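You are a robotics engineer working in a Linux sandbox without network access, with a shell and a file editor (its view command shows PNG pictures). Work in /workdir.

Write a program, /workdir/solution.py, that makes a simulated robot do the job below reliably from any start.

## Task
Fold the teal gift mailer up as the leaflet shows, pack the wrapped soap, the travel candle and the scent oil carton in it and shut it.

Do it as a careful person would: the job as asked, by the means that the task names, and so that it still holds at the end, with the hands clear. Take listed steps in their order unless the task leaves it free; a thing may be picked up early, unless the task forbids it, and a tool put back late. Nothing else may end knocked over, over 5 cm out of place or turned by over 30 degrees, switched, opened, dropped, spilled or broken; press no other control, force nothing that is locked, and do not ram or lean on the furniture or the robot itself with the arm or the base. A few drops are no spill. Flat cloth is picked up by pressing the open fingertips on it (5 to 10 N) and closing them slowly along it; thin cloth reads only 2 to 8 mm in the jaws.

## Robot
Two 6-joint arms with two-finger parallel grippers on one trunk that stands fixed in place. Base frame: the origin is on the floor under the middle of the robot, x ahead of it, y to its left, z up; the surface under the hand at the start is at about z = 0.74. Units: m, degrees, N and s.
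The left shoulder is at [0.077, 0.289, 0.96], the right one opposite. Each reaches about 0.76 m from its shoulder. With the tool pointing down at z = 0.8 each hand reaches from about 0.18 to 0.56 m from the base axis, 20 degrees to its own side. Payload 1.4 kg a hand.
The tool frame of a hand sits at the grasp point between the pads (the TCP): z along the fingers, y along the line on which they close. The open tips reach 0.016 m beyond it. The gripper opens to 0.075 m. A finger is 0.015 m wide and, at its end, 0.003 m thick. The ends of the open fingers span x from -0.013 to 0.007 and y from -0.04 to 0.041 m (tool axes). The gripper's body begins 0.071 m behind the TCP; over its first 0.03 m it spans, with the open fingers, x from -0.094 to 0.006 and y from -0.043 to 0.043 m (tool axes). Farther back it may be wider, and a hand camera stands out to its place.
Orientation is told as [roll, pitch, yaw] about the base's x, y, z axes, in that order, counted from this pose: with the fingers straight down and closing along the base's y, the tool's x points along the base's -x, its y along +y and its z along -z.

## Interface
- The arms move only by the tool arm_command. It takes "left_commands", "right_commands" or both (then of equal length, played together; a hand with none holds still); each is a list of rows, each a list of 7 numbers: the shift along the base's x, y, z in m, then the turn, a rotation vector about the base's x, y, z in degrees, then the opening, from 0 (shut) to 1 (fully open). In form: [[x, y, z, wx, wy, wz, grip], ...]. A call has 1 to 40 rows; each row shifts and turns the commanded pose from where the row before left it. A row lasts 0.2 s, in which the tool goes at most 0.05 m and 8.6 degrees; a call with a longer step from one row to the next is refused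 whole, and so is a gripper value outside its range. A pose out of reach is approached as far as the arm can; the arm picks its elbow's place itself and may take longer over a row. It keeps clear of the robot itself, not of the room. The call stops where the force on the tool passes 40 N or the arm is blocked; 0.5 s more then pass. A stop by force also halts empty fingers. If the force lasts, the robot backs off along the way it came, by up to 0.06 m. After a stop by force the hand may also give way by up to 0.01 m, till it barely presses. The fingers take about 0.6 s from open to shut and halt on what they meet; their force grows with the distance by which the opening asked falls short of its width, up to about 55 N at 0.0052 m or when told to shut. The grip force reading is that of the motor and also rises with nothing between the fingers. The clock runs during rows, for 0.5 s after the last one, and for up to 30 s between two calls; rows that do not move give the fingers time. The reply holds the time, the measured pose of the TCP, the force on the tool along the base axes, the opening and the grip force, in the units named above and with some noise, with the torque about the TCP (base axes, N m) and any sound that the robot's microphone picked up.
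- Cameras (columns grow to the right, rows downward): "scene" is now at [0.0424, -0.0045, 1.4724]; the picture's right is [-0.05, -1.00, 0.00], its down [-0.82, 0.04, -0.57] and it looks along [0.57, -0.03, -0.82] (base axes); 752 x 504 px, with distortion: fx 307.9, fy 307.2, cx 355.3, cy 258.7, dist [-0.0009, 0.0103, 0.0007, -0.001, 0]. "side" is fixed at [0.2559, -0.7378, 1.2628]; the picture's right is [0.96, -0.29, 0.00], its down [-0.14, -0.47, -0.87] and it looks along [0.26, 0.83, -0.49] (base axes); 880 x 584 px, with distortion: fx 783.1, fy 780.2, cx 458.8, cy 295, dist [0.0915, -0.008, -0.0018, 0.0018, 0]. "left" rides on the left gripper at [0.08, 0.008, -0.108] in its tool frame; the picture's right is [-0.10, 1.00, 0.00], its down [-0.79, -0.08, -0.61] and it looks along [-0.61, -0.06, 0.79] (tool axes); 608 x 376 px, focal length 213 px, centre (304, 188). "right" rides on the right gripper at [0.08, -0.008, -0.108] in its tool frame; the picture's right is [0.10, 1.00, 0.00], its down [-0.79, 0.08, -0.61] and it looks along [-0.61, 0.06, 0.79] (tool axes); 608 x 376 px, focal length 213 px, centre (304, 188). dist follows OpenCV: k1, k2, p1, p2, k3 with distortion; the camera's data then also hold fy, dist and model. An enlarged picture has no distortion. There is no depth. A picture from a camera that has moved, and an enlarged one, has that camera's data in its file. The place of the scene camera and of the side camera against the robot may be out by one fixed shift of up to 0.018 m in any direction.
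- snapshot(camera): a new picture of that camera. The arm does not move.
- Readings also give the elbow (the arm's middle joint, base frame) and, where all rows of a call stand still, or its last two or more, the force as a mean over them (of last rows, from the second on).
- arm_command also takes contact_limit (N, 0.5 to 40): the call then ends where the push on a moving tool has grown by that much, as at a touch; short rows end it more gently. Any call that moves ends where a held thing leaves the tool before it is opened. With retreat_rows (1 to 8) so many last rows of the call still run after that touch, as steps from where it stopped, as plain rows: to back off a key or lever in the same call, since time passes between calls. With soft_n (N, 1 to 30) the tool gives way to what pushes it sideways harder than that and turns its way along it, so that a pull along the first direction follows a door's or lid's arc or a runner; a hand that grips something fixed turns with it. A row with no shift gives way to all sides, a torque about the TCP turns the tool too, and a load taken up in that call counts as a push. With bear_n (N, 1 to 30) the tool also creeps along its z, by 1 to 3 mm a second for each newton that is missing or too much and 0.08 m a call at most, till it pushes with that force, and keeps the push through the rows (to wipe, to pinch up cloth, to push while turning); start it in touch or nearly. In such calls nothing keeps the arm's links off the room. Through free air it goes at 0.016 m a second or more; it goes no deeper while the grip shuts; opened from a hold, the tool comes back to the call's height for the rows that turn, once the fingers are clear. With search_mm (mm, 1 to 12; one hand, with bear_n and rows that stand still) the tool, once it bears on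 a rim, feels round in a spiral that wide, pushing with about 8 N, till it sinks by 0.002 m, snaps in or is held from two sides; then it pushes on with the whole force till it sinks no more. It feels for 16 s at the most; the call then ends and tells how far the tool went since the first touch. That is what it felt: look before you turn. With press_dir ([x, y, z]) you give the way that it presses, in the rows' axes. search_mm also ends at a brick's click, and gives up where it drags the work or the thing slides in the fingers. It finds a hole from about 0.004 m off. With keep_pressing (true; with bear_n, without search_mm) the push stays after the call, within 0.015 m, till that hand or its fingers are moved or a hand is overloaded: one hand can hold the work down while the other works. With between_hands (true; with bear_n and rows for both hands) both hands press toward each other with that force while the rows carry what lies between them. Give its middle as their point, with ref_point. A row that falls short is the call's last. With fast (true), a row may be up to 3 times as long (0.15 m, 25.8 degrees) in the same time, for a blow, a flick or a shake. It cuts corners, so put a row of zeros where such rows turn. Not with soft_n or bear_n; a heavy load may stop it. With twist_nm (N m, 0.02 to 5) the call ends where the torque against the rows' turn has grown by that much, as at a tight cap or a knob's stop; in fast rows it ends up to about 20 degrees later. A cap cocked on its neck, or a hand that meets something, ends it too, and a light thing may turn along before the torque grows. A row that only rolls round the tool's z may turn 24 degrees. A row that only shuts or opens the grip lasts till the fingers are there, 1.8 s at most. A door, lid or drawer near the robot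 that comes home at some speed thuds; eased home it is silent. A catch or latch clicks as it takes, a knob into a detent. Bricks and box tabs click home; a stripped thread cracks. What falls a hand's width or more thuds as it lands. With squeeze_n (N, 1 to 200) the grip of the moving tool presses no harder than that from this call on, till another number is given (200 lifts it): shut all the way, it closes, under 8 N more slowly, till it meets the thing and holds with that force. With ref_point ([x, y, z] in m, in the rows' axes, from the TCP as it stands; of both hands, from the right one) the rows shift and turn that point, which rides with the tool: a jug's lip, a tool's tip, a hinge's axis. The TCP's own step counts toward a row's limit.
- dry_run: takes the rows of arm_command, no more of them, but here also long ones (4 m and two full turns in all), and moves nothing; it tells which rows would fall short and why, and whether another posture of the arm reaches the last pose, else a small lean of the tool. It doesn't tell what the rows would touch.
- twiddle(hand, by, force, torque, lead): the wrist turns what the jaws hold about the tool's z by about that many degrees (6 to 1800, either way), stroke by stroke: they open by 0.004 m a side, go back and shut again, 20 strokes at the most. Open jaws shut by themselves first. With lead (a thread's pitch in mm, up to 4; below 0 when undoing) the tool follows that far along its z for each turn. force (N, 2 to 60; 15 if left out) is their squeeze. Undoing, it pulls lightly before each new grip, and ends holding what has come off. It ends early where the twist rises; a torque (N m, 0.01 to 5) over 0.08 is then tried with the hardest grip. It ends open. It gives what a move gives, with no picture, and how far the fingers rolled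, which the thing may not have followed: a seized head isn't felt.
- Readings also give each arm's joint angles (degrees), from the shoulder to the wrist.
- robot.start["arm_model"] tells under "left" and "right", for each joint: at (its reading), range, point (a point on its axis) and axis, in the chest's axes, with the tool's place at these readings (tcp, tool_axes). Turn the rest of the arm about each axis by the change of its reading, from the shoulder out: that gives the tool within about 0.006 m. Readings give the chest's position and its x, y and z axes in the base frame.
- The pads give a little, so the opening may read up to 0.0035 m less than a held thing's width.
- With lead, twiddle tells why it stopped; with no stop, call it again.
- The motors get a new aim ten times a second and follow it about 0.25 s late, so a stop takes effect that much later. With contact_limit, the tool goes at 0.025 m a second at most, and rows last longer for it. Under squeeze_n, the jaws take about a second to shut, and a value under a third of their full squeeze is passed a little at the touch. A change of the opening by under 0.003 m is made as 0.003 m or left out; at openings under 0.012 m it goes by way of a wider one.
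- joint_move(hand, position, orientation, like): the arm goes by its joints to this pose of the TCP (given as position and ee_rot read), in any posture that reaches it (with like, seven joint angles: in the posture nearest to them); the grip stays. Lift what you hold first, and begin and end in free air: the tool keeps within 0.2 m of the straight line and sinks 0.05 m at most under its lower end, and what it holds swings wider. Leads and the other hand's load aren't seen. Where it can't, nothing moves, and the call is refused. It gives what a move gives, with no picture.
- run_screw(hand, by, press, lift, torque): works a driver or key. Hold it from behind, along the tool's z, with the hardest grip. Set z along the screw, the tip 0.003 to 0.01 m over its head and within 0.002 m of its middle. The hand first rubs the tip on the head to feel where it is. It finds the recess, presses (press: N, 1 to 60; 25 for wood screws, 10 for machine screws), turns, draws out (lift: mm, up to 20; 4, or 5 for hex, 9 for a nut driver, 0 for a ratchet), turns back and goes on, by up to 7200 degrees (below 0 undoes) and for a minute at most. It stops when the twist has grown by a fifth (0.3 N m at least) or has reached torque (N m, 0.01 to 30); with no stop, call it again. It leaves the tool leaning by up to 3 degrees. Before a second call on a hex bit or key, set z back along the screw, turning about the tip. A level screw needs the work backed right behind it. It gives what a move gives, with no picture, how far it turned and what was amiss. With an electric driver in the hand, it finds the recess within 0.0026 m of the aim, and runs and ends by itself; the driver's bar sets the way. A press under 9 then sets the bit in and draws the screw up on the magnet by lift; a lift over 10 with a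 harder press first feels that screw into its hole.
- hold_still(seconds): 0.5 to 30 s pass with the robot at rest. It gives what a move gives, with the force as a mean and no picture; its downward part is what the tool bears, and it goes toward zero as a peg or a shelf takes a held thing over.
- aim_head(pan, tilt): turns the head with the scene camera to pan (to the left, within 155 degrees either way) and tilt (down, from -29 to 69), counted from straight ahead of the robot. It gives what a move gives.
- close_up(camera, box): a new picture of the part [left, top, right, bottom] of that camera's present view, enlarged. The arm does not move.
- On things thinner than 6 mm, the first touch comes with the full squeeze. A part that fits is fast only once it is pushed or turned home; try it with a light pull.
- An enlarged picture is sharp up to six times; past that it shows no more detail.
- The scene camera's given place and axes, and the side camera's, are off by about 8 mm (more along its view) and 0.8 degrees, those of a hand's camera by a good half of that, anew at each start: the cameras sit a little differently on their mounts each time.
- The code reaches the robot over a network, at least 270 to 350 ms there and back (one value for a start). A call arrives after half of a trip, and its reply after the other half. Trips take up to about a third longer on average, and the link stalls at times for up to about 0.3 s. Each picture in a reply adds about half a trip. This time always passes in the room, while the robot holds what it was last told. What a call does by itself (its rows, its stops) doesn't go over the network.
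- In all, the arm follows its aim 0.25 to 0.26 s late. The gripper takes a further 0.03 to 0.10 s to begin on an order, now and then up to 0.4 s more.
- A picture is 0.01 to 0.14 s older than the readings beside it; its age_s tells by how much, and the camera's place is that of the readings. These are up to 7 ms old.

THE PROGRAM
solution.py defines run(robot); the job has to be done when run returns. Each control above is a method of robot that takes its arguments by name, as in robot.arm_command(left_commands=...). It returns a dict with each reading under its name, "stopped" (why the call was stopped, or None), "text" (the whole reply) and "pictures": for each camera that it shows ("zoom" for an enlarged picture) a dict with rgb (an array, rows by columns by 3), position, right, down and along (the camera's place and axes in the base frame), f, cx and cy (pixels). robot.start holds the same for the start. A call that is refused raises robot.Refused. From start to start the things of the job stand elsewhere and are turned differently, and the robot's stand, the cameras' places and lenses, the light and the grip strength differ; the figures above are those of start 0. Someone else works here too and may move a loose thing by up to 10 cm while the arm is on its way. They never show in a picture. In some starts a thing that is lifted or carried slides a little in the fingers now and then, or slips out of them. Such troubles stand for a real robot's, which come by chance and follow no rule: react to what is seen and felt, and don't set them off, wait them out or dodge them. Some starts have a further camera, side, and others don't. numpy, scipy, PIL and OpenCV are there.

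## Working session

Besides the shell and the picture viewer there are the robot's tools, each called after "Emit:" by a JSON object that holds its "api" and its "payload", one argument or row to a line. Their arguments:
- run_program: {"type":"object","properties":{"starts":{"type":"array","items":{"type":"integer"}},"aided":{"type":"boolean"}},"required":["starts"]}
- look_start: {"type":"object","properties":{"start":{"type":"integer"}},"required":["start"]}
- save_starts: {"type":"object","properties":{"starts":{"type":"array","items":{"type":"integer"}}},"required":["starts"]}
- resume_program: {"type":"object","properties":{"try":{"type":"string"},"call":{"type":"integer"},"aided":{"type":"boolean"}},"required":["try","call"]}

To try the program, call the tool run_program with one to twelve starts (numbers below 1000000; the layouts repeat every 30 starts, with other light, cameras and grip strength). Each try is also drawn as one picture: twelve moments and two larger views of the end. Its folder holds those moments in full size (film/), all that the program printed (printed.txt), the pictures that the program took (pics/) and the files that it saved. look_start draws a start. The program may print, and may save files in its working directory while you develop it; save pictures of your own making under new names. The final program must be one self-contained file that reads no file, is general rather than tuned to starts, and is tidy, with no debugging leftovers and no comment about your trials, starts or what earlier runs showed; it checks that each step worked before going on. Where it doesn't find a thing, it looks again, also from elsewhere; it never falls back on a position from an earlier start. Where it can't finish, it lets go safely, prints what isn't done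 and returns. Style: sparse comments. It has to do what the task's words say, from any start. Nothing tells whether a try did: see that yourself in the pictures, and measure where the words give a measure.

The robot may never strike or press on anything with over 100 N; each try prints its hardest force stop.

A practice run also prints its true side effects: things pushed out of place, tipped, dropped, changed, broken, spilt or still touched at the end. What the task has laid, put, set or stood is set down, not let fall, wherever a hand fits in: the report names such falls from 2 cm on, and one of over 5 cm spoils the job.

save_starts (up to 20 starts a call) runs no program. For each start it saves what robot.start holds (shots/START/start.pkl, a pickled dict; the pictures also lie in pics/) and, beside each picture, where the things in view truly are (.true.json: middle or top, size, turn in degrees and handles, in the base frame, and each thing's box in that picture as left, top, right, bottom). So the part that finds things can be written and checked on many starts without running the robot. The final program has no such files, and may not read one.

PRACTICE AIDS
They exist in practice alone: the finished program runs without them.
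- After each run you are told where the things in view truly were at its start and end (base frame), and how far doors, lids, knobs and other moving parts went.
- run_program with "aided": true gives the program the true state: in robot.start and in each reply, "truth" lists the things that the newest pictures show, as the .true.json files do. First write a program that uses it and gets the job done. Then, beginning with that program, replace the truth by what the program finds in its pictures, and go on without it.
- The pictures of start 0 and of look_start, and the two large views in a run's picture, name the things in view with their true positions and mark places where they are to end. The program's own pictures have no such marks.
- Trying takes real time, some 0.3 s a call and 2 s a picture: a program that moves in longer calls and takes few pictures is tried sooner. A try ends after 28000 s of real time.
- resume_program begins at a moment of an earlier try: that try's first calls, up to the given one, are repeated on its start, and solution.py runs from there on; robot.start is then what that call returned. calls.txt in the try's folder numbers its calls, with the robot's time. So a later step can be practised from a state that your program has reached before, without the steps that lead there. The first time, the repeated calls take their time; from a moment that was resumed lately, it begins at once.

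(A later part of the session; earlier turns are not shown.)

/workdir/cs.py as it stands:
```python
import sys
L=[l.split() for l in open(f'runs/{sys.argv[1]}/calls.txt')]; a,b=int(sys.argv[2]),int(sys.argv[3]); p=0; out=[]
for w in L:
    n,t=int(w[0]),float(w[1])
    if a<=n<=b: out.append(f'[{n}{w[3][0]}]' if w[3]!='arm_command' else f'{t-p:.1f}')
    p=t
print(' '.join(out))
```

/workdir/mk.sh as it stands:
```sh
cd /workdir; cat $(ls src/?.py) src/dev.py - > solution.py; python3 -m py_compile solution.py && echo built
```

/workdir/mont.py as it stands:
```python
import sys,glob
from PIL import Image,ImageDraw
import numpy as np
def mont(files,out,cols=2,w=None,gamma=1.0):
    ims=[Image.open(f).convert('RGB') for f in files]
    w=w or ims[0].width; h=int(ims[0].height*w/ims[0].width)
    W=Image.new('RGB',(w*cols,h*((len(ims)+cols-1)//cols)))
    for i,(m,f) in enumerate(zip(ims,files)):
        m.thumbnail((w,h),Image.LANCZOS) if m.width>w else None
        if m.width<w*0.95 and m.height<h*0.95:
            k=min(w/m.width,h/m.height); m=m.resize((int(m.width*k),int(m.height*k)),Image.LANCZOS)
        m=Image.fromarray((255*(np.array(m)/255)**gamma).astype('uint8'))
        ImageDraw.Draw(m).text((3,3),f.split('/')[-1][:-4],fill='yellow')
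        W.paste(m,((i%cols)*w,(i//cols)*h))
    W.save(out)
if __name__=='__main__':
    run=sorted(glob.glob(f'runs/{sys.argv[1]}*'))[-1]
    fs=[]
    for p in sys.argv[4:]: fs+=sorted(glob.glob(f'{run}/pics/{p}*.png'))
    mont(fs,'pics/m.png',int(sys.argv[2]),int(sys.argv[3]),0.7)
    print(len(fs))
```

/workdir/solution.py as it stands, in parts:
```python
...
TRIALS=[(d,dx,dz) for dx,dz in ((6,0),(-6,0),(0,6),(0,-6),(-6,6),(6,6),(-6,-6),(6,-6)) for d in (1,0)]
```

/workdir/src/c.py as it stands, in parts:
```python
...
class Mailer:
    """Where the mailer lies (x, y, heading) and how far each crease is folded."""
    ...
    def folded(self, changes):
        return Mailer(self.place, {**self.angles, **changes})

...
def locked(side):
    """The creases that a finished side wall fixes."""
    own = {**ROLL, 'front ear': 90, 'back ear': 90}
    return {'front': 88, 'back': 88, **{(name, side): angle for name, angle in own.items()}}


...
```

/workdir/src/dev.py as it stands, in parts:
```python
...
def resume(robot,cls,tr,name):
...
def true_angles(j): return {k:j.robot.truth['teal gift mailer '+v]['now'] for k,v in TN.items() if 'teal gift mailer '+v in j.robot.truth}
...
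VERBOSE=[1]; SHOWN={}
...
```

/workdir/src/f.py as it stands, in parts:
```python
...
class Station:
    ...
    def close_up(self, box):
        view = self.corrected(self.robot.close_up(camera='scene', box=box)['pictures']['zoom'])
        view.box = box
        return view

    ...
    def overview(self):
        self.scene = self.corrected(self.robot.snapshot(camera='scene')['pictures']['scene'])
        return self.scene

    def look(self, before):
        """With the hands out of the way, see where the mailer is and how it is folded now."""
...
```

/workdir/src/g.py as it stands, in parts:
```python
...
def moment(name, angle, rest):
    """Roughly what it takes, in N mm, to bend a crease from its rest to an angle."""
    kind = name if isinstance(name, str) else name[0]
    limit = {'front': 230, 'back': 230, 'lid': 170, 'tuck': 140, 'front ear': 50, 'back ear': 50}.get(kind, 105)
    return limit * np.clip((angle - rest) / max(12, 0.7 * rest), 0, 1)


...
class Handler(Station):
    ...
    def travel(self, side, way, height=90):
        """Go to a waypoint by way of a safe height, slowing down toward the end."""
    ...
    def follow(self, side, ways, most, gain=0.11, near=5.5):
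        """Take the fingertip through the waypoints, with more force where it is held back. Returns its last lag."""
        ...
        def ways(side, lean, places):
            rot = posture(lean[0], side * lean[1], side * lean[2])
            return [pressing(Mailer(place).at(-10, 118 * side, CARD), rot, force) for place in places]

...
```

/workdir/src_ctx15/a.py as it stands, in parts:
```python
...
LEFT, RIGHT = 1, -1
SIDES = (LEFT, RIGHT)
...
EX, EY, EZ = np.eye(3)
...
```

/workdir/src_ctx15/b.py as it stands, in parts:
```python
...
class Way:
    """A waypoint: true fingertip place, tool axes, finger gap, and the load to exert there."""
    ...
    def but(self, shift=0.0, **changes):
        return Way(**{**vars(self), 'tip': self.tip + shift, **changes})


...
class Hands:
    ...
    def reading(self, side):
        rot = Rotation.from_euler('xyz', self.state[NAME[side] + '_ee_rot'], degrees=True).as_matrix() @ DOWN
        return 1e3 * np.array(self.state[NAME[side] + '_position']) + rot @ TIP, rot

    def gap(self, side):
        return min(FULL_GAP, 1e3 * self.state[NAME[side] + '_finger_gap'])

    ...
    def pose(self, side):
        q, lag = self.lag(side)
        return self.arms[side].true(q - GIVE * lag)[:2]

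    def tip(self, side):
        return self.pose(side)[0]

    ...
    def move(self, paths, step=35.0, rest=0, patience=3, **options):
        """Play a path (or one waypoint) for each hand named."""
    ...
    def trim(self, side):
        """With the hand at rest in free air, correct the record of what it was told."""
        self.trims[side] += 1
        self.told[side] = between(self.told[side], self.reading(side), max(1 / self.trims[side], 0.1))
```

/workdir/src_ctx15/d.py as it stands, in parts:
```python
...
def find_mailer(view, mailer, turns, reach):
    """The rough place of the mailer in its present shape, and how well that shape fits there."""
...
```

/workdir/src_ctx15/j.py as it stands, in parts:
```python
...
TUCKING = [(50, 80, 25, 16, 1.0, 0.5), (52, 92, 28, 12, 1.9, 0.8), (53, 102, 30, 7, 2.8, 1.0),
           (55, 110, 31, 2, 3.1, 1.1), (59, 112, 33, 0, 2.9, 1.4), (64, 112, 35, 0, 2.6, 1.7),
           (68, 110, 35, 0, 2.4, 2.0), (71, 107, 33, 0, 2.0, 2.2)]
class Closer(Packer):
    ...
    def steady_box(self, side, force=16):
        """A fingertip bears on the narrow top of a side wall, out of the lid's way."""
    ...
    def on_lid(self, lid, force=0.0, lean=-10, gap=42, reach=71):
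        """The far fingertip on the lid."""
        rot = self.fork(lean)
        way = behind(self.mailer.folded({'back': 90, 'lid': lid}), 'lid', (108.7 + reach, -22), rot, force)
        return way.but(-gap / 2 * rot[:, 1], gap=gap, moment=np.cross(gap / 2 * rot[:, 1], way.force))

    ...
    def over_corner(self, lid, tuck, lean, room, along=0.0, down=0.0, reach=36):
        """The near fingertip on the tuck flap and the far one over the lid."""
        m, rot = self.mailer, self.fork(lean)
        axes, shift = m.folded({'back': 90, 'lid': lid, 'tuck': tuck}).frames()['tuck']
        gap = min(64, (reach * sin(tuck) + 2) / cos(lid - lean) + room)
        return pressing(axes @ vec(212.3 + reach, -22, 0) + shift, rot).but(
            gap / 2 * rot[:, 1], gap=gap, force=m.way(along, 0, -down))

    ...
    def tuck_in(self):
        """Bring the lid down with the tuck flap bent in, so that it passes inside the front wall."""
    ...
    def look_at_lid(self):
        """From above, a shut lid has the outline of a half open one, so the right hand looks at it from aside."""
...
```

```bash
cd /workdir && cat runs/090_start124/printed.txt | cut -c1-210 | head -30; echo; cat runs/091_start145/printed.txt | cut -c1-210 | head -30; sed -n '/^def run/,$p' runs/090_start124/solution.py | tail -20; python3 cs.py 086_start124 395 445 | head -1
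```

```text
start {'stopped': None, 'clock': 1013.9, 'left_position': [0.4052, 0.0926, 0.8371], 'left_ee_rot': [45.0, -32.3, -107.6], 'left_contact_force': [-6.0, 1.6, 3.4], 'left_finger_gap': 0.0389, 'left_finger_force': 
    {'tuck flap': 81.6, 'right lid wing': 92.0, 'lid': 78.3, 'left lid wing': 90.3}
pic {'stopped': None}
    {'tuck flap': 81.6, 'right lid wing': 92.0, 'lid': 78.3, 'left lid wing': 90.3}

start {'stopped': None, 'clock': 1086.0, 'left_position': [0.377, 0.1042, 0.8367], 'left_ee_rot': [48.3, -35.0, -122.1], 'left_contact_force': [-10.1, 3.0, 7.1], 'left_finger_gap': 0.0428, 'left_finger_force': 
    {'tuck flap': 80.2, 'right lid wing': 90.5, 'lid': 79.4, 'left lid wing': 90.9, 'back wall': 88.7}
pic {'stopped': None}
    {'tuck flap': 80.2, 'right lid wing': 90.5, 'lid': 79.4, 'left lid wing': 90.9, 'back wall': 88.7}
def run(robot):
    show(robot.start,'start')
    show(robot.snapshot(camera='left'),'pic'); robot.snapshot(camera='right')
    try: robot.close_up(camera='side',box=[250,150,650,420])
    except Exception as e: print('no side')
    robot.close_up(camera='scene',box=[280,140,480,275])
1.2 1.0 1.5 1.0 1.1 1.2 1.2 1.1 1.0 1.3 1.1 3.4 3.5 3.6 [409c] 4.0 [411c] [412s] 3.0 5.3 [415c] 1.7 2.3 4.5 [419c] 2.0 1.6 1.0 1.1 1.0 1.6 1.0 1.1 1.0 1.0 1.0 1.3 1.0 1.0 1.6 1.0 1.0 1.6 2.5 1.6 3.5 2.1 3.4 3.3 [444c] [445s]
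```

```bash
cd /workdir && python3 cs.py 086_start145 395 470 | head -1; ls runs/087_start145/ck_*; grep calib runs/087_start145/printed.txt runs/087_start124/printed.txt | cut -c1-200; grep -n "" runs/086_start124/calls.txt | sed -n '412,414p'
```

```text
1.0 1.2 1.0 1.0 1.4 1.0 1.0 1.3 1.2 1.0 1.2 1.0 1.2 1.3 1.2 4.7 2.3 2.4 3.2 [414c] 5.5 [416c] 1.8 1.8 2.2 4.2 [421c] 2.6 1.6 1.6 1.0 1.0 1.2 1.0 1.5 1.0 1.0 1.4 1.0 1.0 1.2 1.2 1.1 3.4 3.4 3.6 [441c] 4.5 [443c] [444s] 3.1 5.5 [447c] 1.8 2.2 4.8 [451c] 1.9 1.5 1.1 1.0 1.5 1.0 1.0 1.5 1.2 1.3 1.0 1.0 1.5 1.0 1.0 1.5 1.1 1.0 2.4
runs/087_start145/ck_end.pkl
runs/087_start145/ck_fold_back1.pkl
runs/087_start145/ck_fold_back2.pkl
runs/087_start145/ck_fold_back3.pkl
runs/087_start145/ck_fold_ears-1.pkl
runs/087_start145/ck_fold_ears-2.pkl
runs/087_start145/ck_fold_ears-3.pkl
runs/087_start145/ck_fold_ears-4.pkl
runs/087_start145/ck_fold_front1.pkl
runs/087_start145/ck_fold_front2.pkl
runs/087_start145/ck_fold_front3.pkl
runs/087_start145/ck_fold_front4.pkl
runs/087_start145/ck_pry_front1.pkl
runs/087_start145/ck_pry_front2.pkl
runs/087_start145/ck_pry_side-1.pkl
runs/087_start145/ck_pry_side1.pkl
runs/087_start145/ck_raise_back1.pkl
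runs/087_start145/ck_roll_side-1.pkl
runs/087_start145/ck_roll_side-2.pkl
runs/087_start145/ck_roll_side-3.pkl
runs/087_start145/ck_roll_side-4.pkl
runs/087_start145/ck_slide1.pkl
runs/087_start145/ck_slide2.pkl
runs/087_start145/ck_slide3.pkl
runs/087_start145/ck_slide4.pkl
runs/087_start145/ck_square_walls1.pkl
runs/087_start145/ck_square_walls2.pkl
runs/087_start145/printed.txt:calibrated 1 [1.1 1.1 0.8 1.1 0.9 1.3] 3 [-0.   0.3 -0.3  3.1  4.   2.3] [30.3  9.5 -0.6] [-1.9 -0.2  7.8]
runs/087_start145/printed.txt:calibrated -1 [2.4 1.  2.3 1.2 4.3 0.9] 3 [ 0.4  0.4 -0.8  0.4 -1.6 -1.6] [25.8 11.4 -2.7] [ 0.8 -1.6  1.8]
runs/087_start124/printed.txt:calibrated 1 [1.3 1.9 0.7 0.7 1.9 1.4] 3 [-0.5 -0.1  0.2  1.5 -1.  -0.2] [ 2.6 16.7 -0.5] [ 7.1 -3.  -4.3]
runs/087_start124/printed.txt:calibrated -1 [1.7 2.  1.2 1.3 3.6 1.4] 3 [ 0.9  0.6 -0.2  2.1  4.   0.2] [ 3.8 18.  -0.5] [ 5.2 -1.  -0.8]
412:412 979.7 s snapshot
413:413 982.7 s arm_command
414:414 988.0 s arm_command
```

```bash
cd /workdir && cat >> src/dev.py <<'E'
def adopt(robot,tr,name,angles):
    j=resume(robot,Job,tr,name); h=j.hands; h.state.update({k:v for k,v in robot.start.items() if k!='pictures'}); h.goals={}
    h.told={s:h.reading(s) for s in SIDES}; h.gaps={s:h.gap(s) for s in SIDES}; h.trims={s:0 for s in SIDES}
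    j.mailer=find_mailer(j.overview(),Mailer((420,120,5)).folded(angles),range(-30,31,3),200)[0]; return j
SHUTTING={**locked(LEFT),**locked(RIGHT),('wing',1):92,('wing',-1):92,'lid':42,'tuck':66}
E
sh mk.sh <<'E'
def run(robot):
    j=adopt(robot,*(('087_start124','tuck_in1') if robot.start['clock']<1000 else ('087_start145','fold_ears-1')),SHUTTING)
    j.tabs={1:2,-1:2}; j.look(j.mailer); j.look_at_lid(); VERBOSE[0]=3; j.untouched=False
    try: j.tuck_in()
    except Halted as e: print(e)
E
grep -n "" runs/086_start145/calls.txt | sed -n '444,446p'
```

```text
built
444:444 1050.5 s snapshot
445:445 1053.6 s arm_command
446:446 1059.1 s arm_command
```

Emit:
{"api": "resume_program", "payload": {
  "try": "086_start124",
  "call": 413,
  "aided": true
}}

```text
start 124: the program ran to its end; ended at 1045 s after 46 calls; force stops 0; side effects: none; picture: runs/094_start124/film.png
truly, at the start (base frame, m): teal gift mailer middle [0.416, 0.211, 0.741], turned -66.0 degrees; wrapped soap middle [0.48, -0.061, 0.759], turned -161.0 degrees; teal gift mailer inside top [0.42, 0.212, 0.743], turned -66.0 degrees; travel candle middle [0.502, -0.149, 0.761], turned -164.0 degrees; scent oil carton middle [0.533, -0.228, 0.761], turned -169.0 degrees; teal gift mailer front wall middle [0.342, 0.177, 0.741], turned to 0.0 degrees (shut 90.0, open 0.0); teal gift mailer right front ear middle [0.39, 0.074, 0.741], turned to -0.0 degrees (shut 90.0, open 0.0); teal gift mailer left front ear middle [0.296, 0.281, 0.741], turned to -0.0 degrees (shut 90.0, open 0.0); teal gift mailer right outer wall middle [0.466, 0.1, 0.741], turned to -0.0 degrees (shut 90.0, open 0.0); teal gift mailer right wall top middle [0.479, 0.072, 0.741], turned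 to 0.0 degrees (shut 90.0, open 0.0); teal gift mailer left outer wall middle [0.366, 0.321, 0.741], turned to -0.0 degrees (shut 90.0, open 0.0); teal gift mailer right inner wall middle [0.491, 0.045, 0.741], turned to 0.0 degrees (shut 90.0, open 0.0); teal gift mailer back wall middle [0.491, 0.244, 0.741], turned to -0.0 degrees (shut 90.0, open 0.0); teal gift mailer left wall top middle [0.354, 0.349, 0.741], turned to 0.0 degrees (shut 90.0, open 0.0); teal gift mailer right back ear middle [0.536, 0.14, 0.741], turned to 0.0 degrees (shut 90.0, open 0.0); teal gift mailer left inner wall middle [0.341, 0.376, 0.741], turned to 0.0 degrees (shut 90.0, open 0.0)
truly, at the end (base frame, m): teal gift mailer middle [0.449, 0.104, 0.741], turned -89.0 degrees; wrapped soap middle [0.435, 0.066, 0.753], turned -180.0 degrees; teal gift mailer inside top [0.453, 0.104, 0.743], turned -89.0 degrees; travel candle middle [0.463, 0.12, 0.755], turned 179.0 degrees; scent oil carton middle [0.438, 0.159, 0.755], turned -176.0 degrees; teal gift mailer tuck flap middle [0.394, 0.102, 0.854], turned to 46.1 degrees (shut 90.0, open 0.0); teal gift mailer right lid wing middle [0.449, 0.022, 0.812], turned to 92.0 degrees (shut 90.0, open 0.0); teal gift mailer right wall top middle [0.451, 0.013, 0.797], turned to 85.4 degrees (shut 90.0, open 0.0); teal gift mailer lid middle [0.46, 0.104, 0.827], turned to 53.1 degrees (shut 90.0, open 0.0); teal gift mailer right front ear middle [0.421, 0.013, 0.767], turned to 89.5 degrees (shut 90.0, open 0.0); teal gift mailer right outer wall middle [0.451, 0.01, 0.769], turned to 89.5 degrees (shut 90.0, open 0.0); teal gift mailer right inner wall middle [0.451, 0.017, 0.77], turned to 93.8 degrees (shut 90.0, open 0.0); teal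 gift mailer front wall middle [0.396, 0.102, 0.769], turned to 90.7 degrees (shut 90.0, open 0.0); teal gift mailer right back ear middle [0.481, 0.014, 0.767], turned to 89.5 degrees (shut 90.0, open 0.0); teal gift mailer left lid wing middle [0.446, 0.185, 0.812], turned to 90.3 degrees (shut 90.0, open 0.0); teal gift mailer left wall top middle [0.447, 0.194, 0.797], turned to 80.2 degrees (shut 90.0, open 0.0)
truly, parts that move: teal gift mailer front wall turns from 90 (shut) to 0 (open) degrees: 0 at the start, 0 to 148.9 on the way, 90.7 at the end; teal gift mailer right front ear turns from 90 (shut) to 0 (open) degrees: -0 at the start, -33 to 167.7 on the way, 89.5 at the end; teal gift mailer left front ear turns from 90 (shut) to 0 (open) degrees: -0 at the start, -33 to 152.3 on the way, 89.5 at the end; teal gift mailer right outer wall turns from 90 (shut) to 0 (open) degrees: -0 at the start, -0.1 to 91.3 on the way, 89.5 at the end; teal gift mailer right wall top turns from 90 (shut) to 0 (open) degrees: 0 at the start, -0.1 to 86 on the way, 85.4 at the end; teal gift mailer left outer wall turns from 90 (shut) to 0 (open) degrees: -0 at the start, -0.3 to 90.5 on the way, 89.6 at the end; teal gift mailer right inner wall turns from 90 (shut) to 0 (open) degrees: 0 at the start, 0 to 110.9 on the way, 93.8 at the end; teal gift mailer back wall turns from 90 (shut) to 0 (open) degrees: -0 at the start, -0.1 to 147.8 on the way, 91 at the end
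8 back=88 lid=75 tuck=53 Lfrea=90 Lbaea=90 Lou=90 Lto=80 Lin=100 Lwi=92 Rfrea=90 Rbaea=90 Rou=90 Rto=80 Rin=100 Rwi=92 | off [-4.1 14.   0.2] lid 75!=42 tuck 53!=58
  lid 42.9 61.2
  landed 1.5 r:[-11. -86.  62.] F[ 0.7  0.8 -1.5] | front=90 back=91 lid=42 tuck=58 Lfrea=90 Lbaea=90 Lou=90 Lto=80 Lin=99 Lwi=90 Rfrea=90 Rbaea=90 Rou=90 Rto=82 Rin=97 Rwi=92 |  
  bearing r:[-10. -87.  62.] F[ -0.8  -0.6 -21. ] |  |  
    gap 57 extra [0.1 0.  0. ] lag [1.4 0.6 0.5] l:[-29. -23. 116.] F[ 1.7 -0.4 -0.7] | lid=54 tuck=76 | [435. 106.   8.] 
    gap 54 extra [0.1 0.1 0. ] lag [0.9 1.5 0.1] l:[-27. -24. 108.] F[ 1.8  0.5 -0.3] | lid=62 tuck=82 | [435. 106.   8.] 
    gap 47 extra [0.4 0.2 0.2] lag [5.1 1.5 2.9] l:[-30. -24.  99.] F[ 3.8  0.3 -0.8] | lid=69 tuck=83 | [435. 106.   8.] 
    gap 47 extra [0.7 0.3 0.4] lag [4.9 1.5 2.9] l:[-29. -23.  99.] F[ 3.9  0.6 -0.5] |  | [435. 106.   8.] 
    gap 47 extra [1.  0.4 0.5] lag [4.3 1.2 2.8] l:[-29. -23.  99.] F[3.7 0.9 0.1] |  | [435. 106.   8.] 
    gap 41 extra [1.4 0.4 0.6] lag [6.1 1.1 1.2] l:[-30. -23.  94.] F[ 6.6 -1.  -2.8] | lid=72 tuck=88 Rto=83 | [437. 106.   7.] 
    gap 41 extra [1.7 0.5 0.7] lag [6.1 1.1 1.4] l:[-30. -23.  94.] F[ 7.1 -1.  -2.8] |  | [437. 106.   7.] 
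    gap 41 extra [2.1 0.6 0.8] lag [5.9 1.1 1.5] l:[-30. -23.  94.] F[ 6.9 -0.6 -2.2] |  | [437. 106.   7.] 
    gap 39 extra [2.1 0.6 0.7] lag [-0.3 -0.3 -1.5] l:[-25. -22.  90.] F[ 6.7 -1.  -2.4] | front=91 lid=74 Rto=85 Rin=95 | [446. 104.   3.] 
    gap 40 extra [2.2 0.5 0.7] lag [ 1.8 -0.7 -0.5] l:[-28. -21.  81.] F[ 7.3 -1.7 -3.7] | front=91 lid=78 tuck=82 | [446. 104.   3.] 
    gap 43 extra [2.3 0.6 0.5] lag [ 1.6  0.7 -3.5] l:[-29. -23.  78.] F[ 8.6 -2.9 -6. ] | tuck=81 | [447. 104.   3.] 
    gap 46 extra [2.5 0.5 0.8] lag [ 4.2 -1.6  5. ] l:[-31. -20.  65.] F[ 3.9  1.1 -0.7] | back=90 tuck=82 | [447. 104.   2.] 
    gap 46 extra [2.8 0.4 1.1] lag [ 3.9 -1.8  4.9] l:[-31. -20.  65.] F[ 4.2  0.9 -0.4] |  | [447. 104.   2.] 
    gap 46 extra [3.  0.2 1.4] lag [ 4.2 -2.   5.8] l:[-31. -20.  64.] F[3.9 1.2 0.6] |  | [447. 104.   2.] 
  over (72, 4, 14) l:[-43. -17.  65.] F[-2.1  1.6  0.8] r:[ -8. -87.  61.] F[ -1.1  -0.7 -20.6] | lid=85 tuck=58 Rto=86 | [449. 104.   1.] 
  over (75, 4.5, -10) l:[-40. -16.  73.] F[-1.3  0.4 -1. ] r:[ -8. -87.  61.] F[ -1.1  -0.7 -20.6] | tuck=56 | [449. 104.   1.] 
  pressed 6.7 l:[-42. -19.  71.] F[ -0.7  -2.1 -20. ] r:[ -8. -87.  61.] F[ -1.1  -0.8 -20.5] | lid=87 tuck=32 Rin=94 | [449. 104.   1.]
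```

Emit:
{"api": "resume_program", "payload": {
  "try": "086_start145",
  "call": 445,
  "aided": true
}}

```text
start 145: the program ran to its end; ended at 1121 s after 54 calls; force stops 0; side effects: none; picture: runs/095_start145/film.png
truly, at the start (base frame, m): teal gift mailer middle [0.447, 0.223, 0.741], turned -99.0 degrees; wrapped soap middle [0.528, -0.04, 0.759], turned -153.0 degrees; teal gift mailer inside top [0.451, 0.222, 0.743], turned -99.0 degrees; travel candle middle [0.562, -0.124, 0.761], turned -156.0 degrees; scent oil carton middle [0.603, -0.198, 0.761], turned -161.0 degrees; teal gift mailer front wall middle [0.367, 0.235, 0.741], turned to 0.0 degrees (shut 90.0, open 0.0); teal gift mailer right front ear middle [0.351, 0.123, 0.741], turned to -0.0 degrees (shut 90.0, open 0.0); teal gift mailer left front ear middle [0.385, 0.347, 0.741], turned to -0.0 degrees (shut 90.0, open 0.0); teal gift mailer right outer wall middle [0.429, 0.103, 0.741], turned to -0.0 degrees (shut 90.0, open 0.0); teal gift mailer right wall top middle [0.425, 0.073, 0.741], turned to 0.0 degrees (shut 90.0, open 0.0); teal gift mailer left outer wall middle [0.465, 0.343, 0.741], turned to -0.0 degrees (shut 90.0, open 0.0); teal gift mailer back wall middle [0.528, 0.211, 0.741], turned to -0.0 degrees (shut 90.0, open 0.0); teal gift mailer right inner wall middle [0.42, 0.043, 0.741], turned to 0.0 degrees (shut 90.0, open 0.0); teal gift mailer left wall top middle [0.47, 0.373, 0.741], turned to 0.0 degrees (shut 90.0, open 0.0); teal gift mailer right back ear middle [0.51, 0.099, 0.741], turned to 0.0 degrees (shut 90.0, open 0.0); teal gift mailer left inner wall middle [0.474, 0.403, 0.741], turned to 0.0 degrees (shut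 90.0, open 0.0)
truly, at the end (base frame, m): teal gift mailer middle [0.433, 0.117, 0.741], turned -96.0 degrees; wrapped soap middle [0.423, 0.075, 0.753], turned 175.0 degrees; teal gift mailer inside top [0.437, 0.117, 0.743], turned -96.0 degrees; travel candle middle [0.45, 0.129, 0.755], turned -169.0 degrees; scent oil carton middle [0.432, 0.173, 0.755], turned 175.0 degrees; teal gift mailer tuck flap middle [0.379, 0.123, 0.853], turned to 48.8 degrees (shut 90.0, open 0.0); teal gift mailer right lid wing middle [0.423, 0.036, 0.812], turned to 90.4 degrees (shut 90.0, open 0.0); teal gift mailer right wall top middle [0.424, 0.028, 0.797], turned to 88.5 degrees (shut 90.0, open 0.0); teal gift mailer lid middle [0.444, 0.116, 0.828], turned to 52.8 degrees (shut 90.0, open 0.0); teal gift mailer right front ear middle [0.394, 0.031, 0.767], turned to 89.5 degrees (shut 90.0, open 0.0); teal gift mailer right outer wall middle [0.424, 0.024, 0.769], turned to 89.5 degrees (shut 90.0, open 0.0); teal gift mailer right inner wall middle [0.425, 0.031, 0.77], turned to 90.8 degrees (shut 90.0, open 0.0); teal gift mailer front wall middle [0.38, 0.123, 0.769], turned to 90.7 degrees (shut 90.0, open 0.0); teal gift mailer right back ear middle [0.454, 0.025, 0.767], turned to 89.5 degrees (shut 90.0, open 0.0); teal gift mailer left lid wing middle [0.439, 0.199, 0.812], turned to 90.9 degrees (shut 90.0, open 0.0); teal gift mailer left wall top middle [0.442, 0.207, 0.797], turned to 84.8 degrees (shut 90.0, open 0.0)
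truly, parts that move: teal gift mailer front wall turns from 90 (shut) to 0 (open) degrees: 0 at the start, 0 to 149.4 on the way, 90.7 at the end; teal gift mailer right front ear turns from 90 (shut) to 0 (open) degrees: -0 at the start, -35.1 to 167.2 on the way, 89.5 at the end; teal gift mailer left front ear turns from 90 (shut) to 0 (open) degrees: -0 at the start, -35.1 to 151.4 on the way, 89.5 at the end; teal gift mailer right outer wall turns from 90 (shut) to 0 (open) degrees: -0 at the start, -0.1 to 90.7 on the way, 89.5 at the end; teal gift mailer right wall top turns from 90 (shut) to 0 (open) degrees: 0 at the start, 0 to 92.1 on the way, 88.5 at the end; teal gift mailer left outer wall turns from 90 (shut) to 0 (open) degrees: -0 at the start, -0.4 to 90.5 on the way, 89.5 at the end; teal gift mailer back wall turns from 90 (shut) to 0 (open) degrees: -0 at the start, -0 to 148.2 on the way, 91.1 at the end; teal gift mailer right inner wall turns from 90 (shut) to 0 (open) degrees: 0 at the start, 0 to 111.2 on the way, 90.8 at the end
 tuck=62 Lfrea=90 Lbaea=90 Lou=90 Lto=85 Lin=94 Lwi=91 Rfrea=90 Rbaea=90 Rou=90 Rto=83 Rin=96 Rwi=90 |  
  bearing r:[-11. -86.  62.] F[ -0.8  -0.9 -20.7] | Rto=84 |  
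    gap 57 extra [ 0.1 -0.   0. ] lag [ 2.2 -0.7  0.8] l:[-30. -21. 116.] F[ 2.3 -1.  -1.8] | lid=54 tuck=78 | [417. 120.   1.] 
    gap 54 extra [ 0.2  0.1 -0. ] lag [ 2.   1.8 -0.9] l:[-28. -24. 109.] F[ 3.1 -0.5 -1.7] | lid=63 tuck=81 Rin=96 | [417. 120.   1.] 
    gap 47 extra [0.6 0.2 0.1] lag [5.1 1.7 1.2] l:[-30. -24. 101.] F[ 4.6 -0.6 -1.9] | lid=66 tuck=90 | [418. 120.   1.] 
    gap 47 extra [0.8 0.3 0.1] lag [4.2 1.8 0.8] l:[-29. -24. 101.] F[ 4.5 -0.2 -1.8] | tuck=92 | [418. 120.   1.] 
    gap 47 extra [1.  0.4 0.2] lag [3.9 1.8 0.8] l:[-28. -24. 101.] F[ 4.4  0.2 -1.3] |  | [418. 120.   1.] 
    gap 41 extra [1.5 0.5 0.2] lag [7.6 1.4 0.6] l:[-31. -23.  95.] F[ 7.7 -2.  -4.8] | front=91 lid=71 tuck=90 | [418. 120.   1.] 
    gap 41 extra [2.  0.5 0.3] lag [7.6 1.3 1. ] l:[-31. -23.  94.] F[ 8.  -1.8 -4.5] |  | [418. 120.   1.] 
    gap 41 extra [2.4 0.6 0.3] lag [7.8 1.2 1.2] l:[-31. -23.  94.] F[ 8.5 -1.7 -4.4] |  | [418. 120.   1.] 
    gap 39 extra [2.7 0.6 0.3] lag [ 4.5 -0.5 -0. ] l:[-30. -22.  89.] F[ 9.1 -2.3 -5.3] | front=91 lid=74 tuck=87 Rto=87 Rin=94 | [424. 120.  -2.] 
    gap 39 extra [3.  0.6 0.3] lag [ 4.4 -0.5 -0. ] l:[-29. -21.  89.] F[ 9.2 -2.3 -5. ] |  | [424. 120.  -2.] 
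    gap 39 extra [3.  0.5 0.3] lag [ 4.4 -0.6  0.2] l:[-29. -21.  88.] F[ 9.3 -2.2 -5. ] |  | [424. 120.  -2.] 
    gap 40 extra [3.  0.4 0.3] lag [ 0.1 -2.  -0.6] l:[-26. -20.  82.] F[ 7.8 -1.7 -3.6] | lid=76 tuck=84 Rto=89 Rin=92 | [432. 118.  -5.] 
    gap 43 extra [3.  0.3 0.1] lag [-0.8 -1.2 -4.1] l:[-26. -21.  79.] F[ 9.5 -3.4 -6.7] |  | [432. 118.  -5.] 
    gap 43 extra [ 2.9  0.3 -0.2] lag [-1.1 -1.3 -4.1] l:[-26. -21.  79.] F[ 9.1 -3.2 -6.7] |  | [432. 118.  -5.] 
    gap 43 extra [ 2.8  0.2 -0.4] lag [-1.1 -1.3 -4.1] l:[-26. -21.  79.] F[ 9.2 -3.3 -7.2] |  | [433. 118.  -5.] 
    gap 46 extra [ 2.8 -0.  -0.4] lag [ 0.1 -3.2  0.1] l:[-27. -19.  70.] F[ 6.3 -1.9 -4.7] | lid=78 | [433. 118.  -5.] 
  over (72, 4, 14) l:[-45. -17.  67.] F[-1.9  0.9 -0. ] r:[ -8. -85.  61.] F[ -1.4  -1.6 -19.7] | lid=85 tuck=61 | [433. 117.  -6.] 
  over (75, 4.5, -10) l:[-44. -16.  74.] F[-1.3  0.6 -0.6] r:[ -8. -85.  62.] F[ -1.3  -1.4 -19.9] | tuck=58 | [433. 117.  -6.] 
  pressed 6.5 l:[-42. -18.  70.] F[ -0.8  -2.3 -20.3] r:[ -7. -85.  62.] F[ -1.4  -1.5 -19.8] | lid=87 tuck=34 | [433. 117.  -6.]
```

```bash
cd /workdir && ls runs/094_start124/pics | grep png | tail -32 | tr '\n' ' '; ls runs/092_start124/pics | grep png | tail -14 | tr '\n' ' '; python3 - <<'E'
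import glob
from mont import mont
a=sorted(glob.glob('runs/094_start124/pics/*_zoom.png')); b=sorted(glob.glob('runs/092_start124/pics/*_zoom.png'))
mont(a[-18:-15]+b[-5:-2],'pics/m1.png',3,600,0.7)
E
```

```text
468_scene.png 469_zoom.png 471_zoom.png 472_right.png 479_zoom.png 481_zoom.png 483_zoom.png 485_zoom.png 487_zoom.png 489_zoom.png 491_zoom.png 493_zoom.png 495_zoom.png 497_zoom.png 499_zoom.png 501_zoom.png 503_zoom.png 505_zoom.png 507_zoom.png 509_zoom.png 512_zoom.png 497_zoom.png 506_zoom.png 509_zoom.png 512_zoom.png 515_zoom.png 517_zoom.png 521_zoom.png 524_zoom.png 527_zoom.png 530_zoom.png 532_zoom.png 
```

View /workdir/pics/m1.png

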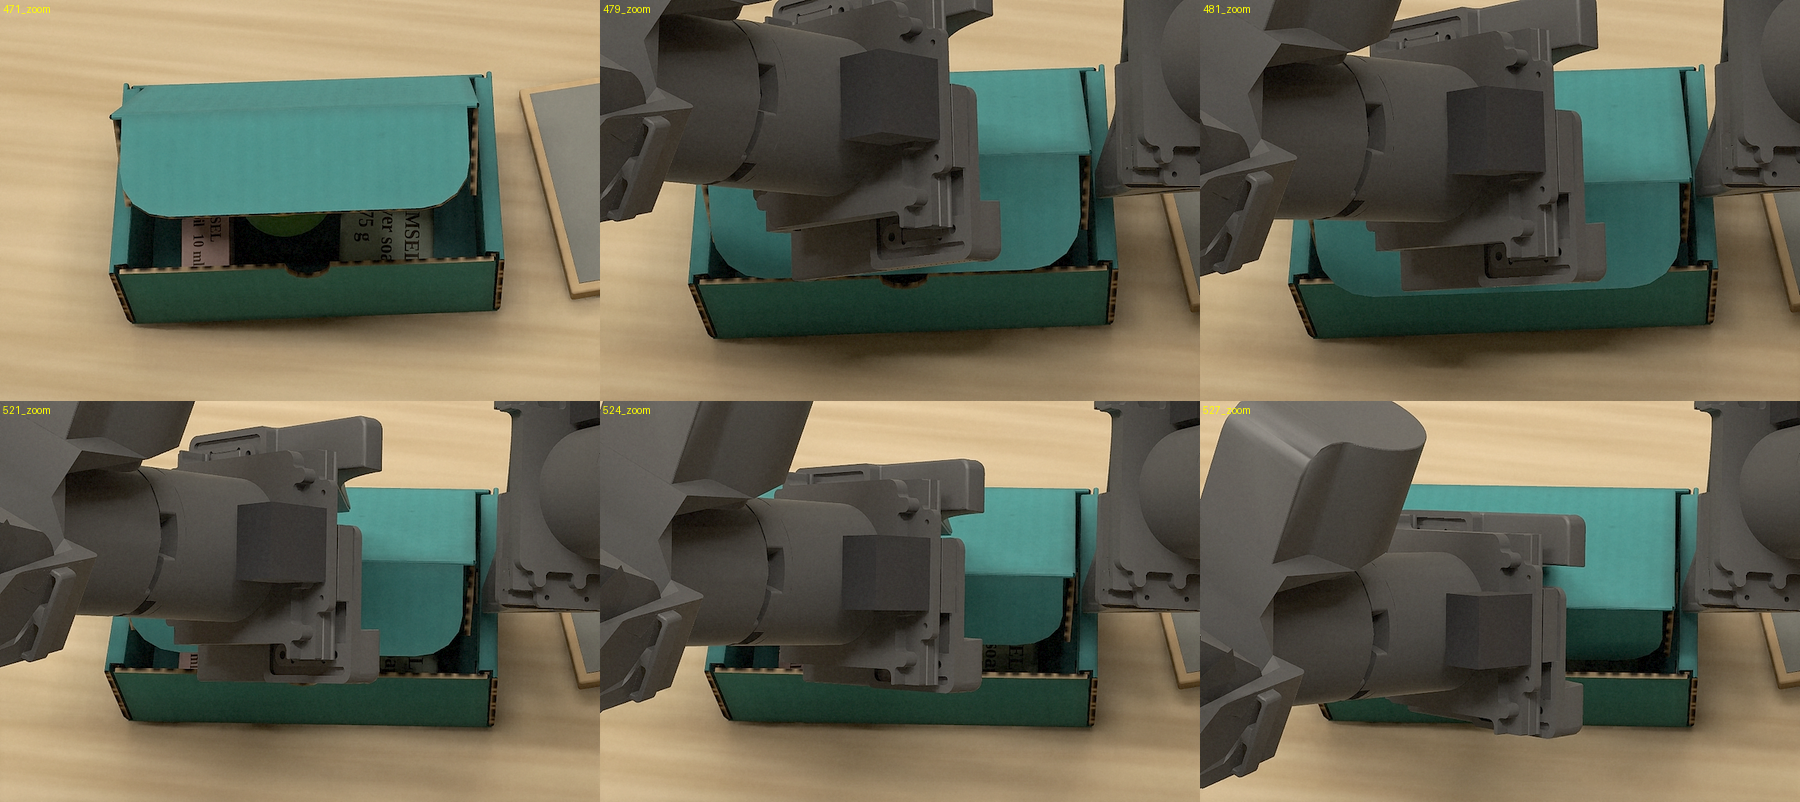

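```bash
cd /workdir; python3 cs.py 086_start124 370 396 | head -1; grep -h -B1 -A12 "== crease_lid1" runs/087_start124/printed.txt | cut -c1-200 | head -12;  grep -h -A10 "== fold_tuck1" runs/087_start12[456]/printed.txt runs/082_start107/printed.txt | grep -v "landed\|bearing" | cut -c1-190
```

```text
1.4 1.0 1.1 1.2 1.3 1.2 1.3 1.3 1.2 1.3 4.6 2.3 2.4 3.4 [384c] 5.2 [386c] 1.8 2.2 4.0 [390c] 2.6 2.2 1.1 1.0 1.2 1.0
  look 412 [421.7 123.7   4.9] 0.77/330 Lwi=91 | off [-3.3 14.7 -0.1] Lto 80!=89 Lin 100!=90
== crease_lid1 call 412 t=931
  landed 1.5 r:[-11. -87.  62.] F[ 0.5  0.8 -1.3] | lid=-15 Lwi=92 Rin=99 |  
  bearing r:[-10. -86.  60.] F[ -1.4  -1.4 -19.5] | Rto=95 Rin=86 |  
  look 438 [420.9 123.3   4.8] 0.54/148 lid=75 tuck=58 | off [-4.1 14.3 -0.2] lid 75!=41 tuck 58!=65 Lto 80!=89 Lin 100!=90
  lid 42.4 68.2
== tuck_in1 call 442 t=984
  landed 1.0 r:[-11. -87.  62.] F[ 0.6  0.9 -1.5] | back=91 lid=41 |  
  bearing r:[-10. -86.  61.] F[ -1.2  -1.2 -20.3] |  |  
  ! 459 arm_command stopped in row 8 (left hand): the held thing left the tool; the commanded pose is now the measured one []
  over (72, 4, 14) l:[-46. -17.  67.] F[-0.9  0.5 -1.6] r:[-10. -85.  62.] F[ 0.1 -0.1 -1.8] | lid=83 tuck=96 Rto=94 | [425. 111.   5.] 
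  over (75, 4.5, -10) l:[-45. -16.  75.] F[-0.7  0.1 -1.9] r:[-10. -85.  62.] F[ 0.1 -0.1 -1.8] |  | [425. 111.   5.] 
== fold_tuck1 call 330 t=779
  astride 2.3 r:[ 60. -25. 172.] F[-0.7 -0.8  0.4] l:[-13.  86.  61.] F[ -0.7   1.9 -14.9] | Lto=88 Lin=91 | [424. 108.   5.] 
  tuck 2.3 r:[117. -28. 138.] F[ 2.3  0.8 -2. ] | back=84 lid=-33 tuck=121 | [425. 109.   5.] 
  eased r:[ 79. -25. 164.] F[-3.2 -2.5  0.6] | back=89 lid=-16 tuck=66 | [425. 109.   5.] 
  look 350 [421.4 123.3   5. ] 0.76/308 lid=-14 tuck=64 | off [-3.6 14.3 -0. ] Lto 80!=89 Lin 100!=90
== fold_wing-1 call 350 t=823
--
== fold_tuck1 call 344 t=822
  astride 2.3 r:[ 59. -25. 172.] F[-0.2 -0.3  0.3] l:[-14.  86.  61.] F[ -0.6   1.6 -14.1] |  | [424. 102.   4.] 
  tuck 2.3 r:[114. -24. 141.] F[ 2.7  0.2 -2. ] | back=85 lid=-33 tuck=120 | [428. 104.   6.] 
  eased r:[ 79. -22. 165.] F[-3.5 -3.3  1.7] | back=89 lid=-15 tuck=66 | [427. 104.   6.] 
  look 362 [442.7  99.7   4.4] 0.78/295 lid=-14 tuck=64 | off [15.7 -4.3 -1.6] Lto 80!=95 Lin 100!=85
== fold_wing-1 call 362 t=862
  peak r:[ 74. -49. 104.] F[-0.4 -1.7  0.7] l:[-12.  88.  39.] F[ -0.6   0.5 -13.1] | lid=-25 tuck=64 Rwi=172 | [427. 103.   6.] 
  look 395 [442.3  99.    4.6] 0.70/302 Rwi=94 | off [15.3 -4.  -1.4] Lto 80!=93 Lin 100!=86
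--
== fold_tuck1 call 341 t=814
  astride 2.3 r:[ 58. -24. 173.] F[0.2 0.  0.3] l:[-9. 88. 62.] F[  0.9  -0.9 -18.5] |  | [427. 178.   0.] 
  tuck 2.3 r:[114. -23. 141.] F[ 2.6  0.3 -1.9] | back=84 lid=-30 tuck=118 | [430. 178.   1.] 
  eased r:[ 76. -22. 165.] F[-1.5 -1.9  0.8] | back=89 lid=-14 tuck=64 | [430. 178.   1.] 
  look 358 [430.5 161.1   1.9] 0.78/321 lid=-12 tuck=63 Rwi=2 | off [  0.5 -16.9   0.9] 
== fold_wing-1 call 358 t=853
  peak r:[ 68. -48. 102.] F[ 1.2 -0.3 -0.6] l:[-10.  90.  39.] F[ -0.8   0.  -13.1] | lid=-19 tuck=63 Lto=81 Rwi=172 | [430. 179.   1.] 
  look 392 [430.6 161.5   1.9] 0.75/356 Rwi=94 | off [  0.6 -17.5   0.9] 
== fold_wing1 call 392 t=910
--
== fold_tuck1 call 355 t=852
  astride 2.5 r:[ 62. -24. 171.] F[ 0.1 -0.1  0.2] l:[-7. 87. 62.] F[ -0.    0.5 -16.5] |  | [424.  58.   0.] 
  tuck 2.2 r:[117. -24. 140.] F[-1.1 -2.  -1. ] | back=85 lid=-30 tuck=118 | [427.  59.   2.] 
  eased r:[ 80. -24. 163.] F[-2.8 -2.5  1.7] | back=89 lid=-13 tuck=62 | [427.  59.   2.] 
  look 373 [427.7  83.2   1.3] 0.75/308 lid=-11 tuck=62 | off [ 0.7 24.2 -0.7] 
== fold_wing-1 call 373 t=894
```

```bash
cd /workdir && cat > xt.py <<'E'
D={0:(36,TUCKING),
   2:(36,[(35,64,22,22,0,0),(44,76,25,13,.8,1),(48,88,28,9,1.8,1.5),(50,100,30,5,2.7,1.8),(52,110,31,1,3.2,2),(58,113,33,0,3.3,2.1),(64,112,35,0,3,2.1),(68,110,35,0,2.7,2.1),(71,107,33,0,2.4,2.1)])}
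def angles(j):
    j.robot.close_up(camera='scene',box=j.last_look.box); a=true_angles(j); return a['lid'],a['tuck']
def trial(j,d,dx,dz,n):
    m,h=j.mailer,j.hands; reach,T=D[d]; e=m.way(dx,0,dz); a0=angles(j)
    start=j.over_corner(*a0,22,28,reach=reach).but(e)
    h.move({LEFT:[start.but(30*EZ),start.but(14*EZ)]},step=15,rest=1); h.trim(LEFT)
    out=[]; ways=[j.over_corner(*s,reach=reach).but(e) for s in T[:n]]; extra=np.zeros(3)
    for i,way in enumerate(ways):
        for k in range(3):
            h.move({LEFT:way.but(force=way.force+extra)},step=10)
            lag=way.tip-h.tip(LEFT); extra=np.clip(extra+0.06*lag,-3,3)
            if np.linalg.norm(lag)<4: break
        if i>0 or d==0:
            l=lag@m.rot; out.append("%.0f/%.0f"%angles(j)+f"({l[0]:.0f},{l[2]:.0f})")
    print(d,dx,dz,'%.0f/%.0f:'%a0,*out)
    if n>7: return
    h.move({LEFT:[ways[1].but(gap=64)]},step=12); w=Way(*h.pose(LEFT),66)
    h.move({LEFT:[w.but(m.way(-3,0,8)),w.but(m.way(-8,0,40)),w.but(m.way(-15,0,80))]},step=12,rest=2)
def run(robot):
    j=adopt(robot,*(('087_start124','tuck_in1') if robot.start['clock']<950 else ('087_start145','fold_ears-1')),{**SHUTTING,'lid':-15,'tuck':60})
    j.tabs={1:2,-1:2}; j.look(j.mailer); j.untouched=False; VERBOSE[0]=0
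    m=j.mailer; rest=m.angles['lid']; peak=PEAK
    j.steady_box(RIGHT,21)
    def at(lid, rest=rest): return j.on_lid(lid, moment('lid', lid, rest) / 72, lean=6, gap=0, reach=81)
    j.travel(LEFT, at(rest - 16).but(m.way(0, 150, 0)), height=130); j.hands.move({LEFT: at(rest - 16)}, step=20)
    j.follow(LEFT, [at(lid) for lid in np.arange(peak, rest + 4, -14)[::-1]], 3, 0.07); print('peak',angles(j))
    j.hands.move({LEFT: [at(lid, 32) for lid in (50, 38, 26, 14)] + [at(14).but(70 * EZ, force=0 * EZ)]}, step=15)
    j.travel(LEFT,j.over_corner(32,62,22,28).but(40*EZ),height=190)
    for t in TRIALS: trial(j,*t)
E
(cat xt.py; echo "PEAK=64; TRIALS=[(2,0,0,3),(0,0,0,2),(2,6,0,3),(2,6,-6,3),(2,0,6,4),(2,-6,0,4),(2,-6,-6,4),(2,0,-6,4),(2,0,0,9)]") | sh mk.sh
```

```text
built
```

Emit:
{"api": "resume_program", "payload": {
  "try": "086_start124",
  "call": 384,
  "aided": true
}}

```text
start 124: the program ran to its end; ended at 1095 s after 130 calls; force stops 0; side effects: gift mailer lid is still touched; gift mailer flap is still touched; gift mailer right roll is still touched; picture: runs/096_start124/film.png
truly, at the start (base frame, m): teal gift mailer middle [0.416, 0.211, 0.741], turned -66.0 degrees; wrapped soap middle [0.48, -0.061, 0.759], turned -161.0 degrees; teal gift mailer inside top [0.42, 0.212, 0.743], turned -66.0 degrees; travel candle middle [0.502, -0.149, 0.761], turned -164.0 degrees; scent oil carton middle [0.533, -0.228, 0.761], turned -169.0 degrees; teal gift mailer front wall middle [0.342, 0.177, 0.741], turned to 0.0 degrees (shut 90.0, open 0.0); teal gift mailer right front ear middle [0.39, 0.074, 0.741], turned to -0.0 degrees (shut 90.0, open 0.0); teal gift mailer left front ear middle [0.296, 0.281, 0.741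], turned to -0.0 degrees (shut 90.0, open 0.0); teal gift mailer right outer wall middle [0.466, 0.1, 0.741], turned to -0.0 degrees (shut 90.0, open 0.0); teal gift mailer right wall top middle [0.479, 0.072, 0.741], turned to 0.0 degrees (shut 90.0, open 0.0); teal gift mailer left outer wall middle [0.366, 0.321, 0.741], turned to -0.0 degrees (shut 90.0, open 0.0); teal gift mailer right inner wall middle [0.491, 0.045, 0.741], turned to 0.0 degrees (shut 90.0, open 0.0); teal gift mailer back wall middle [0.491, 0.244, 0.741], turned to -0.0 degrees (shut 90.0, open 0.0); teal gift mailer left wall top middle [0.354, 0.349, 0.741], turned to 0.0 degrees (shut 90.0, open 0.0); teal gift mailer right back ear middle [0.536, 0.14, 0.741], turned to 0.0 degrees (shut 90.0, open 0.0); teal gift mailer left inner wall middle [0.341, 0.376, 0.741], turned to 0.0 degrees (shut 90.0, open 0.0)
truly, at the end (base frame, m): teal gift mailer middle [0.436, 0.106, 0.741], turned -82.0 degrees; wrapped soap middle [0.426, 0.066, 0.753], turned -175.0 degrees; teal gift mailer inside top [0.44, 0.107, 0.743], turned -82.0 degrees; travel candle middle [0.45, 0.123, 0.755], turned -176.0 degrees; scent oil carton middle [0.421, 0.159, 0.755], turned -170.0 degrees; teal gift mailer tuck flap middle [0.395, 0.1, 0.813], turned to 113.4 degrees (shut 90.0, open 0.0); teal gift mailer right wall top middle [0.448, 0.017, 0.797], turned to 76.4 degrees (shut 90.0, open 0.0); teal gift mailer right lid wing middle [0.445, 0.025, 0.799], turned to 92.1 degrees (shut 90.0, open 0.0); teal gift mailer lid middle [0.442, 0.107, 0.817], turned to 68.0 degrees (shut 90.0, open 0.0); teal gift mailer right front ear middle [0.418, 0.013, 0.768], turned to 90.0 degrees (shut 90.0, open 0.0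); teal gift mailer right inner wall middle [0.448, 0.021, 0.771], turned to 102.7 degrees (shut 90.0, open 0.0); teal gift mailer right outer wall middle [0.449, 0.014, 0.769], turned to 90.4 degrees (shut 90.0, open 0.0); teal gift mailer front wall middle [0.382, 0.098, 0.769], turned to 89.6 degrees (shut 90.0, open 0.0); teal gift mailer right back ear middle [0.479, 0.021, 0.768], turned to 90.0 degrees (shut 90.0, open 0.0); teal gift mailer left lid wing middle [0.422, 0.187, 0.799], turned to 90.3 degrees (shut 90.0, open 0.0); teal gift mailer back wall middle [0.49, 0.113, 0.769], turned to 89.4 degrees (shut 90.0, open 0.0)
truly, parts that move: teal gift mailer front wall turns from 90 (shut) to 0 (open) degrees: 0 at the start, 0 to 148.9 on the way, 89.6 at the end; teal gift mailer right front ear turns from 90 (shut) to 0 (open) degrees: -0 at the start, -33 to 167.7 on the way, 90 at the end; teal gift mailer left front ear turns from 90 (shut) to 0 (open) degrees: -0 at the start, -33 to 152.3 on the way, 89.5 at the end; teal gift mailer right outer wall turns from 90 (shut) to 0 (open) degrees: -0 at the start, -0.1 to 91.3 on the way, 90.4 at the end; teal gift mailer right wall top turns from 90 (shut) to 0 (open) degrees: 0 at the start, -0.1 to 85.9 on the way, 76.4 at the end; teal gift mailer left outer wall turns from 90 (shut) to 0 (open) degrees: -0 at the start, -0.3 to 90.5 on the way, 89.6 at the end; teal gift mailer right inner wall turns from 90 (shut) to 0 (open) degrees: 0 at the start, 0 to 110.9 on the way, 102.7 at the end; teal gift mailer back wall turns from 90 (shut) to 0 (open) degrees: -0 at the start, -0.1 to 147.8 on the way, 89.4 at the end
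  look 444 [432.3 120.6   8.2] 0.75/247 front=88 back=88 lid=-8 tuck=50 Lfrea=90 Lbaea=90 Lou=90 Lto=80 Lin=100 Lwi=89 Rfrea=90 Rbaea=90 Rou=90 Rto=80 Rin=100 Rwi=92 | off [-3.7 14.6  0.2] tuck 50!=58
peak (66.5, 58.4)
2 0 0 37/58: 48/69(2,-1) 53/84(2,1)
0 0 0 37/59: 51/80(0,-2) 55/92(1,-0)
2 6 0 37/59: 50/72(3,1) 55/88(4,0)
2 6 -6 37/59: 52/79(5,1) 59/93(4,-1)
2 0 6 37/59: 45/68(0,-1) 50/82(1,0) 52/96(2,1)
2 -6 0 37/59: 47/70(1,-1) 51/82(0,0) 53/95(-0,1)
2 -6 -6 37/59: 48/74(1,-1) 52/86(1,0) 56/96(1,1)
2 0 -6 37/59: 49/75(3,-2) 55/89(3,1) 58/102(2,1)
2 0 0 37/59: 47/71(1,-2) 52/84(2,-0) 55/98(2,1) 58/110(2,2) 63/116(0,-0) 66/116(-0,-2) 67/114(-0,-2) 68/113(-2,-4)
```

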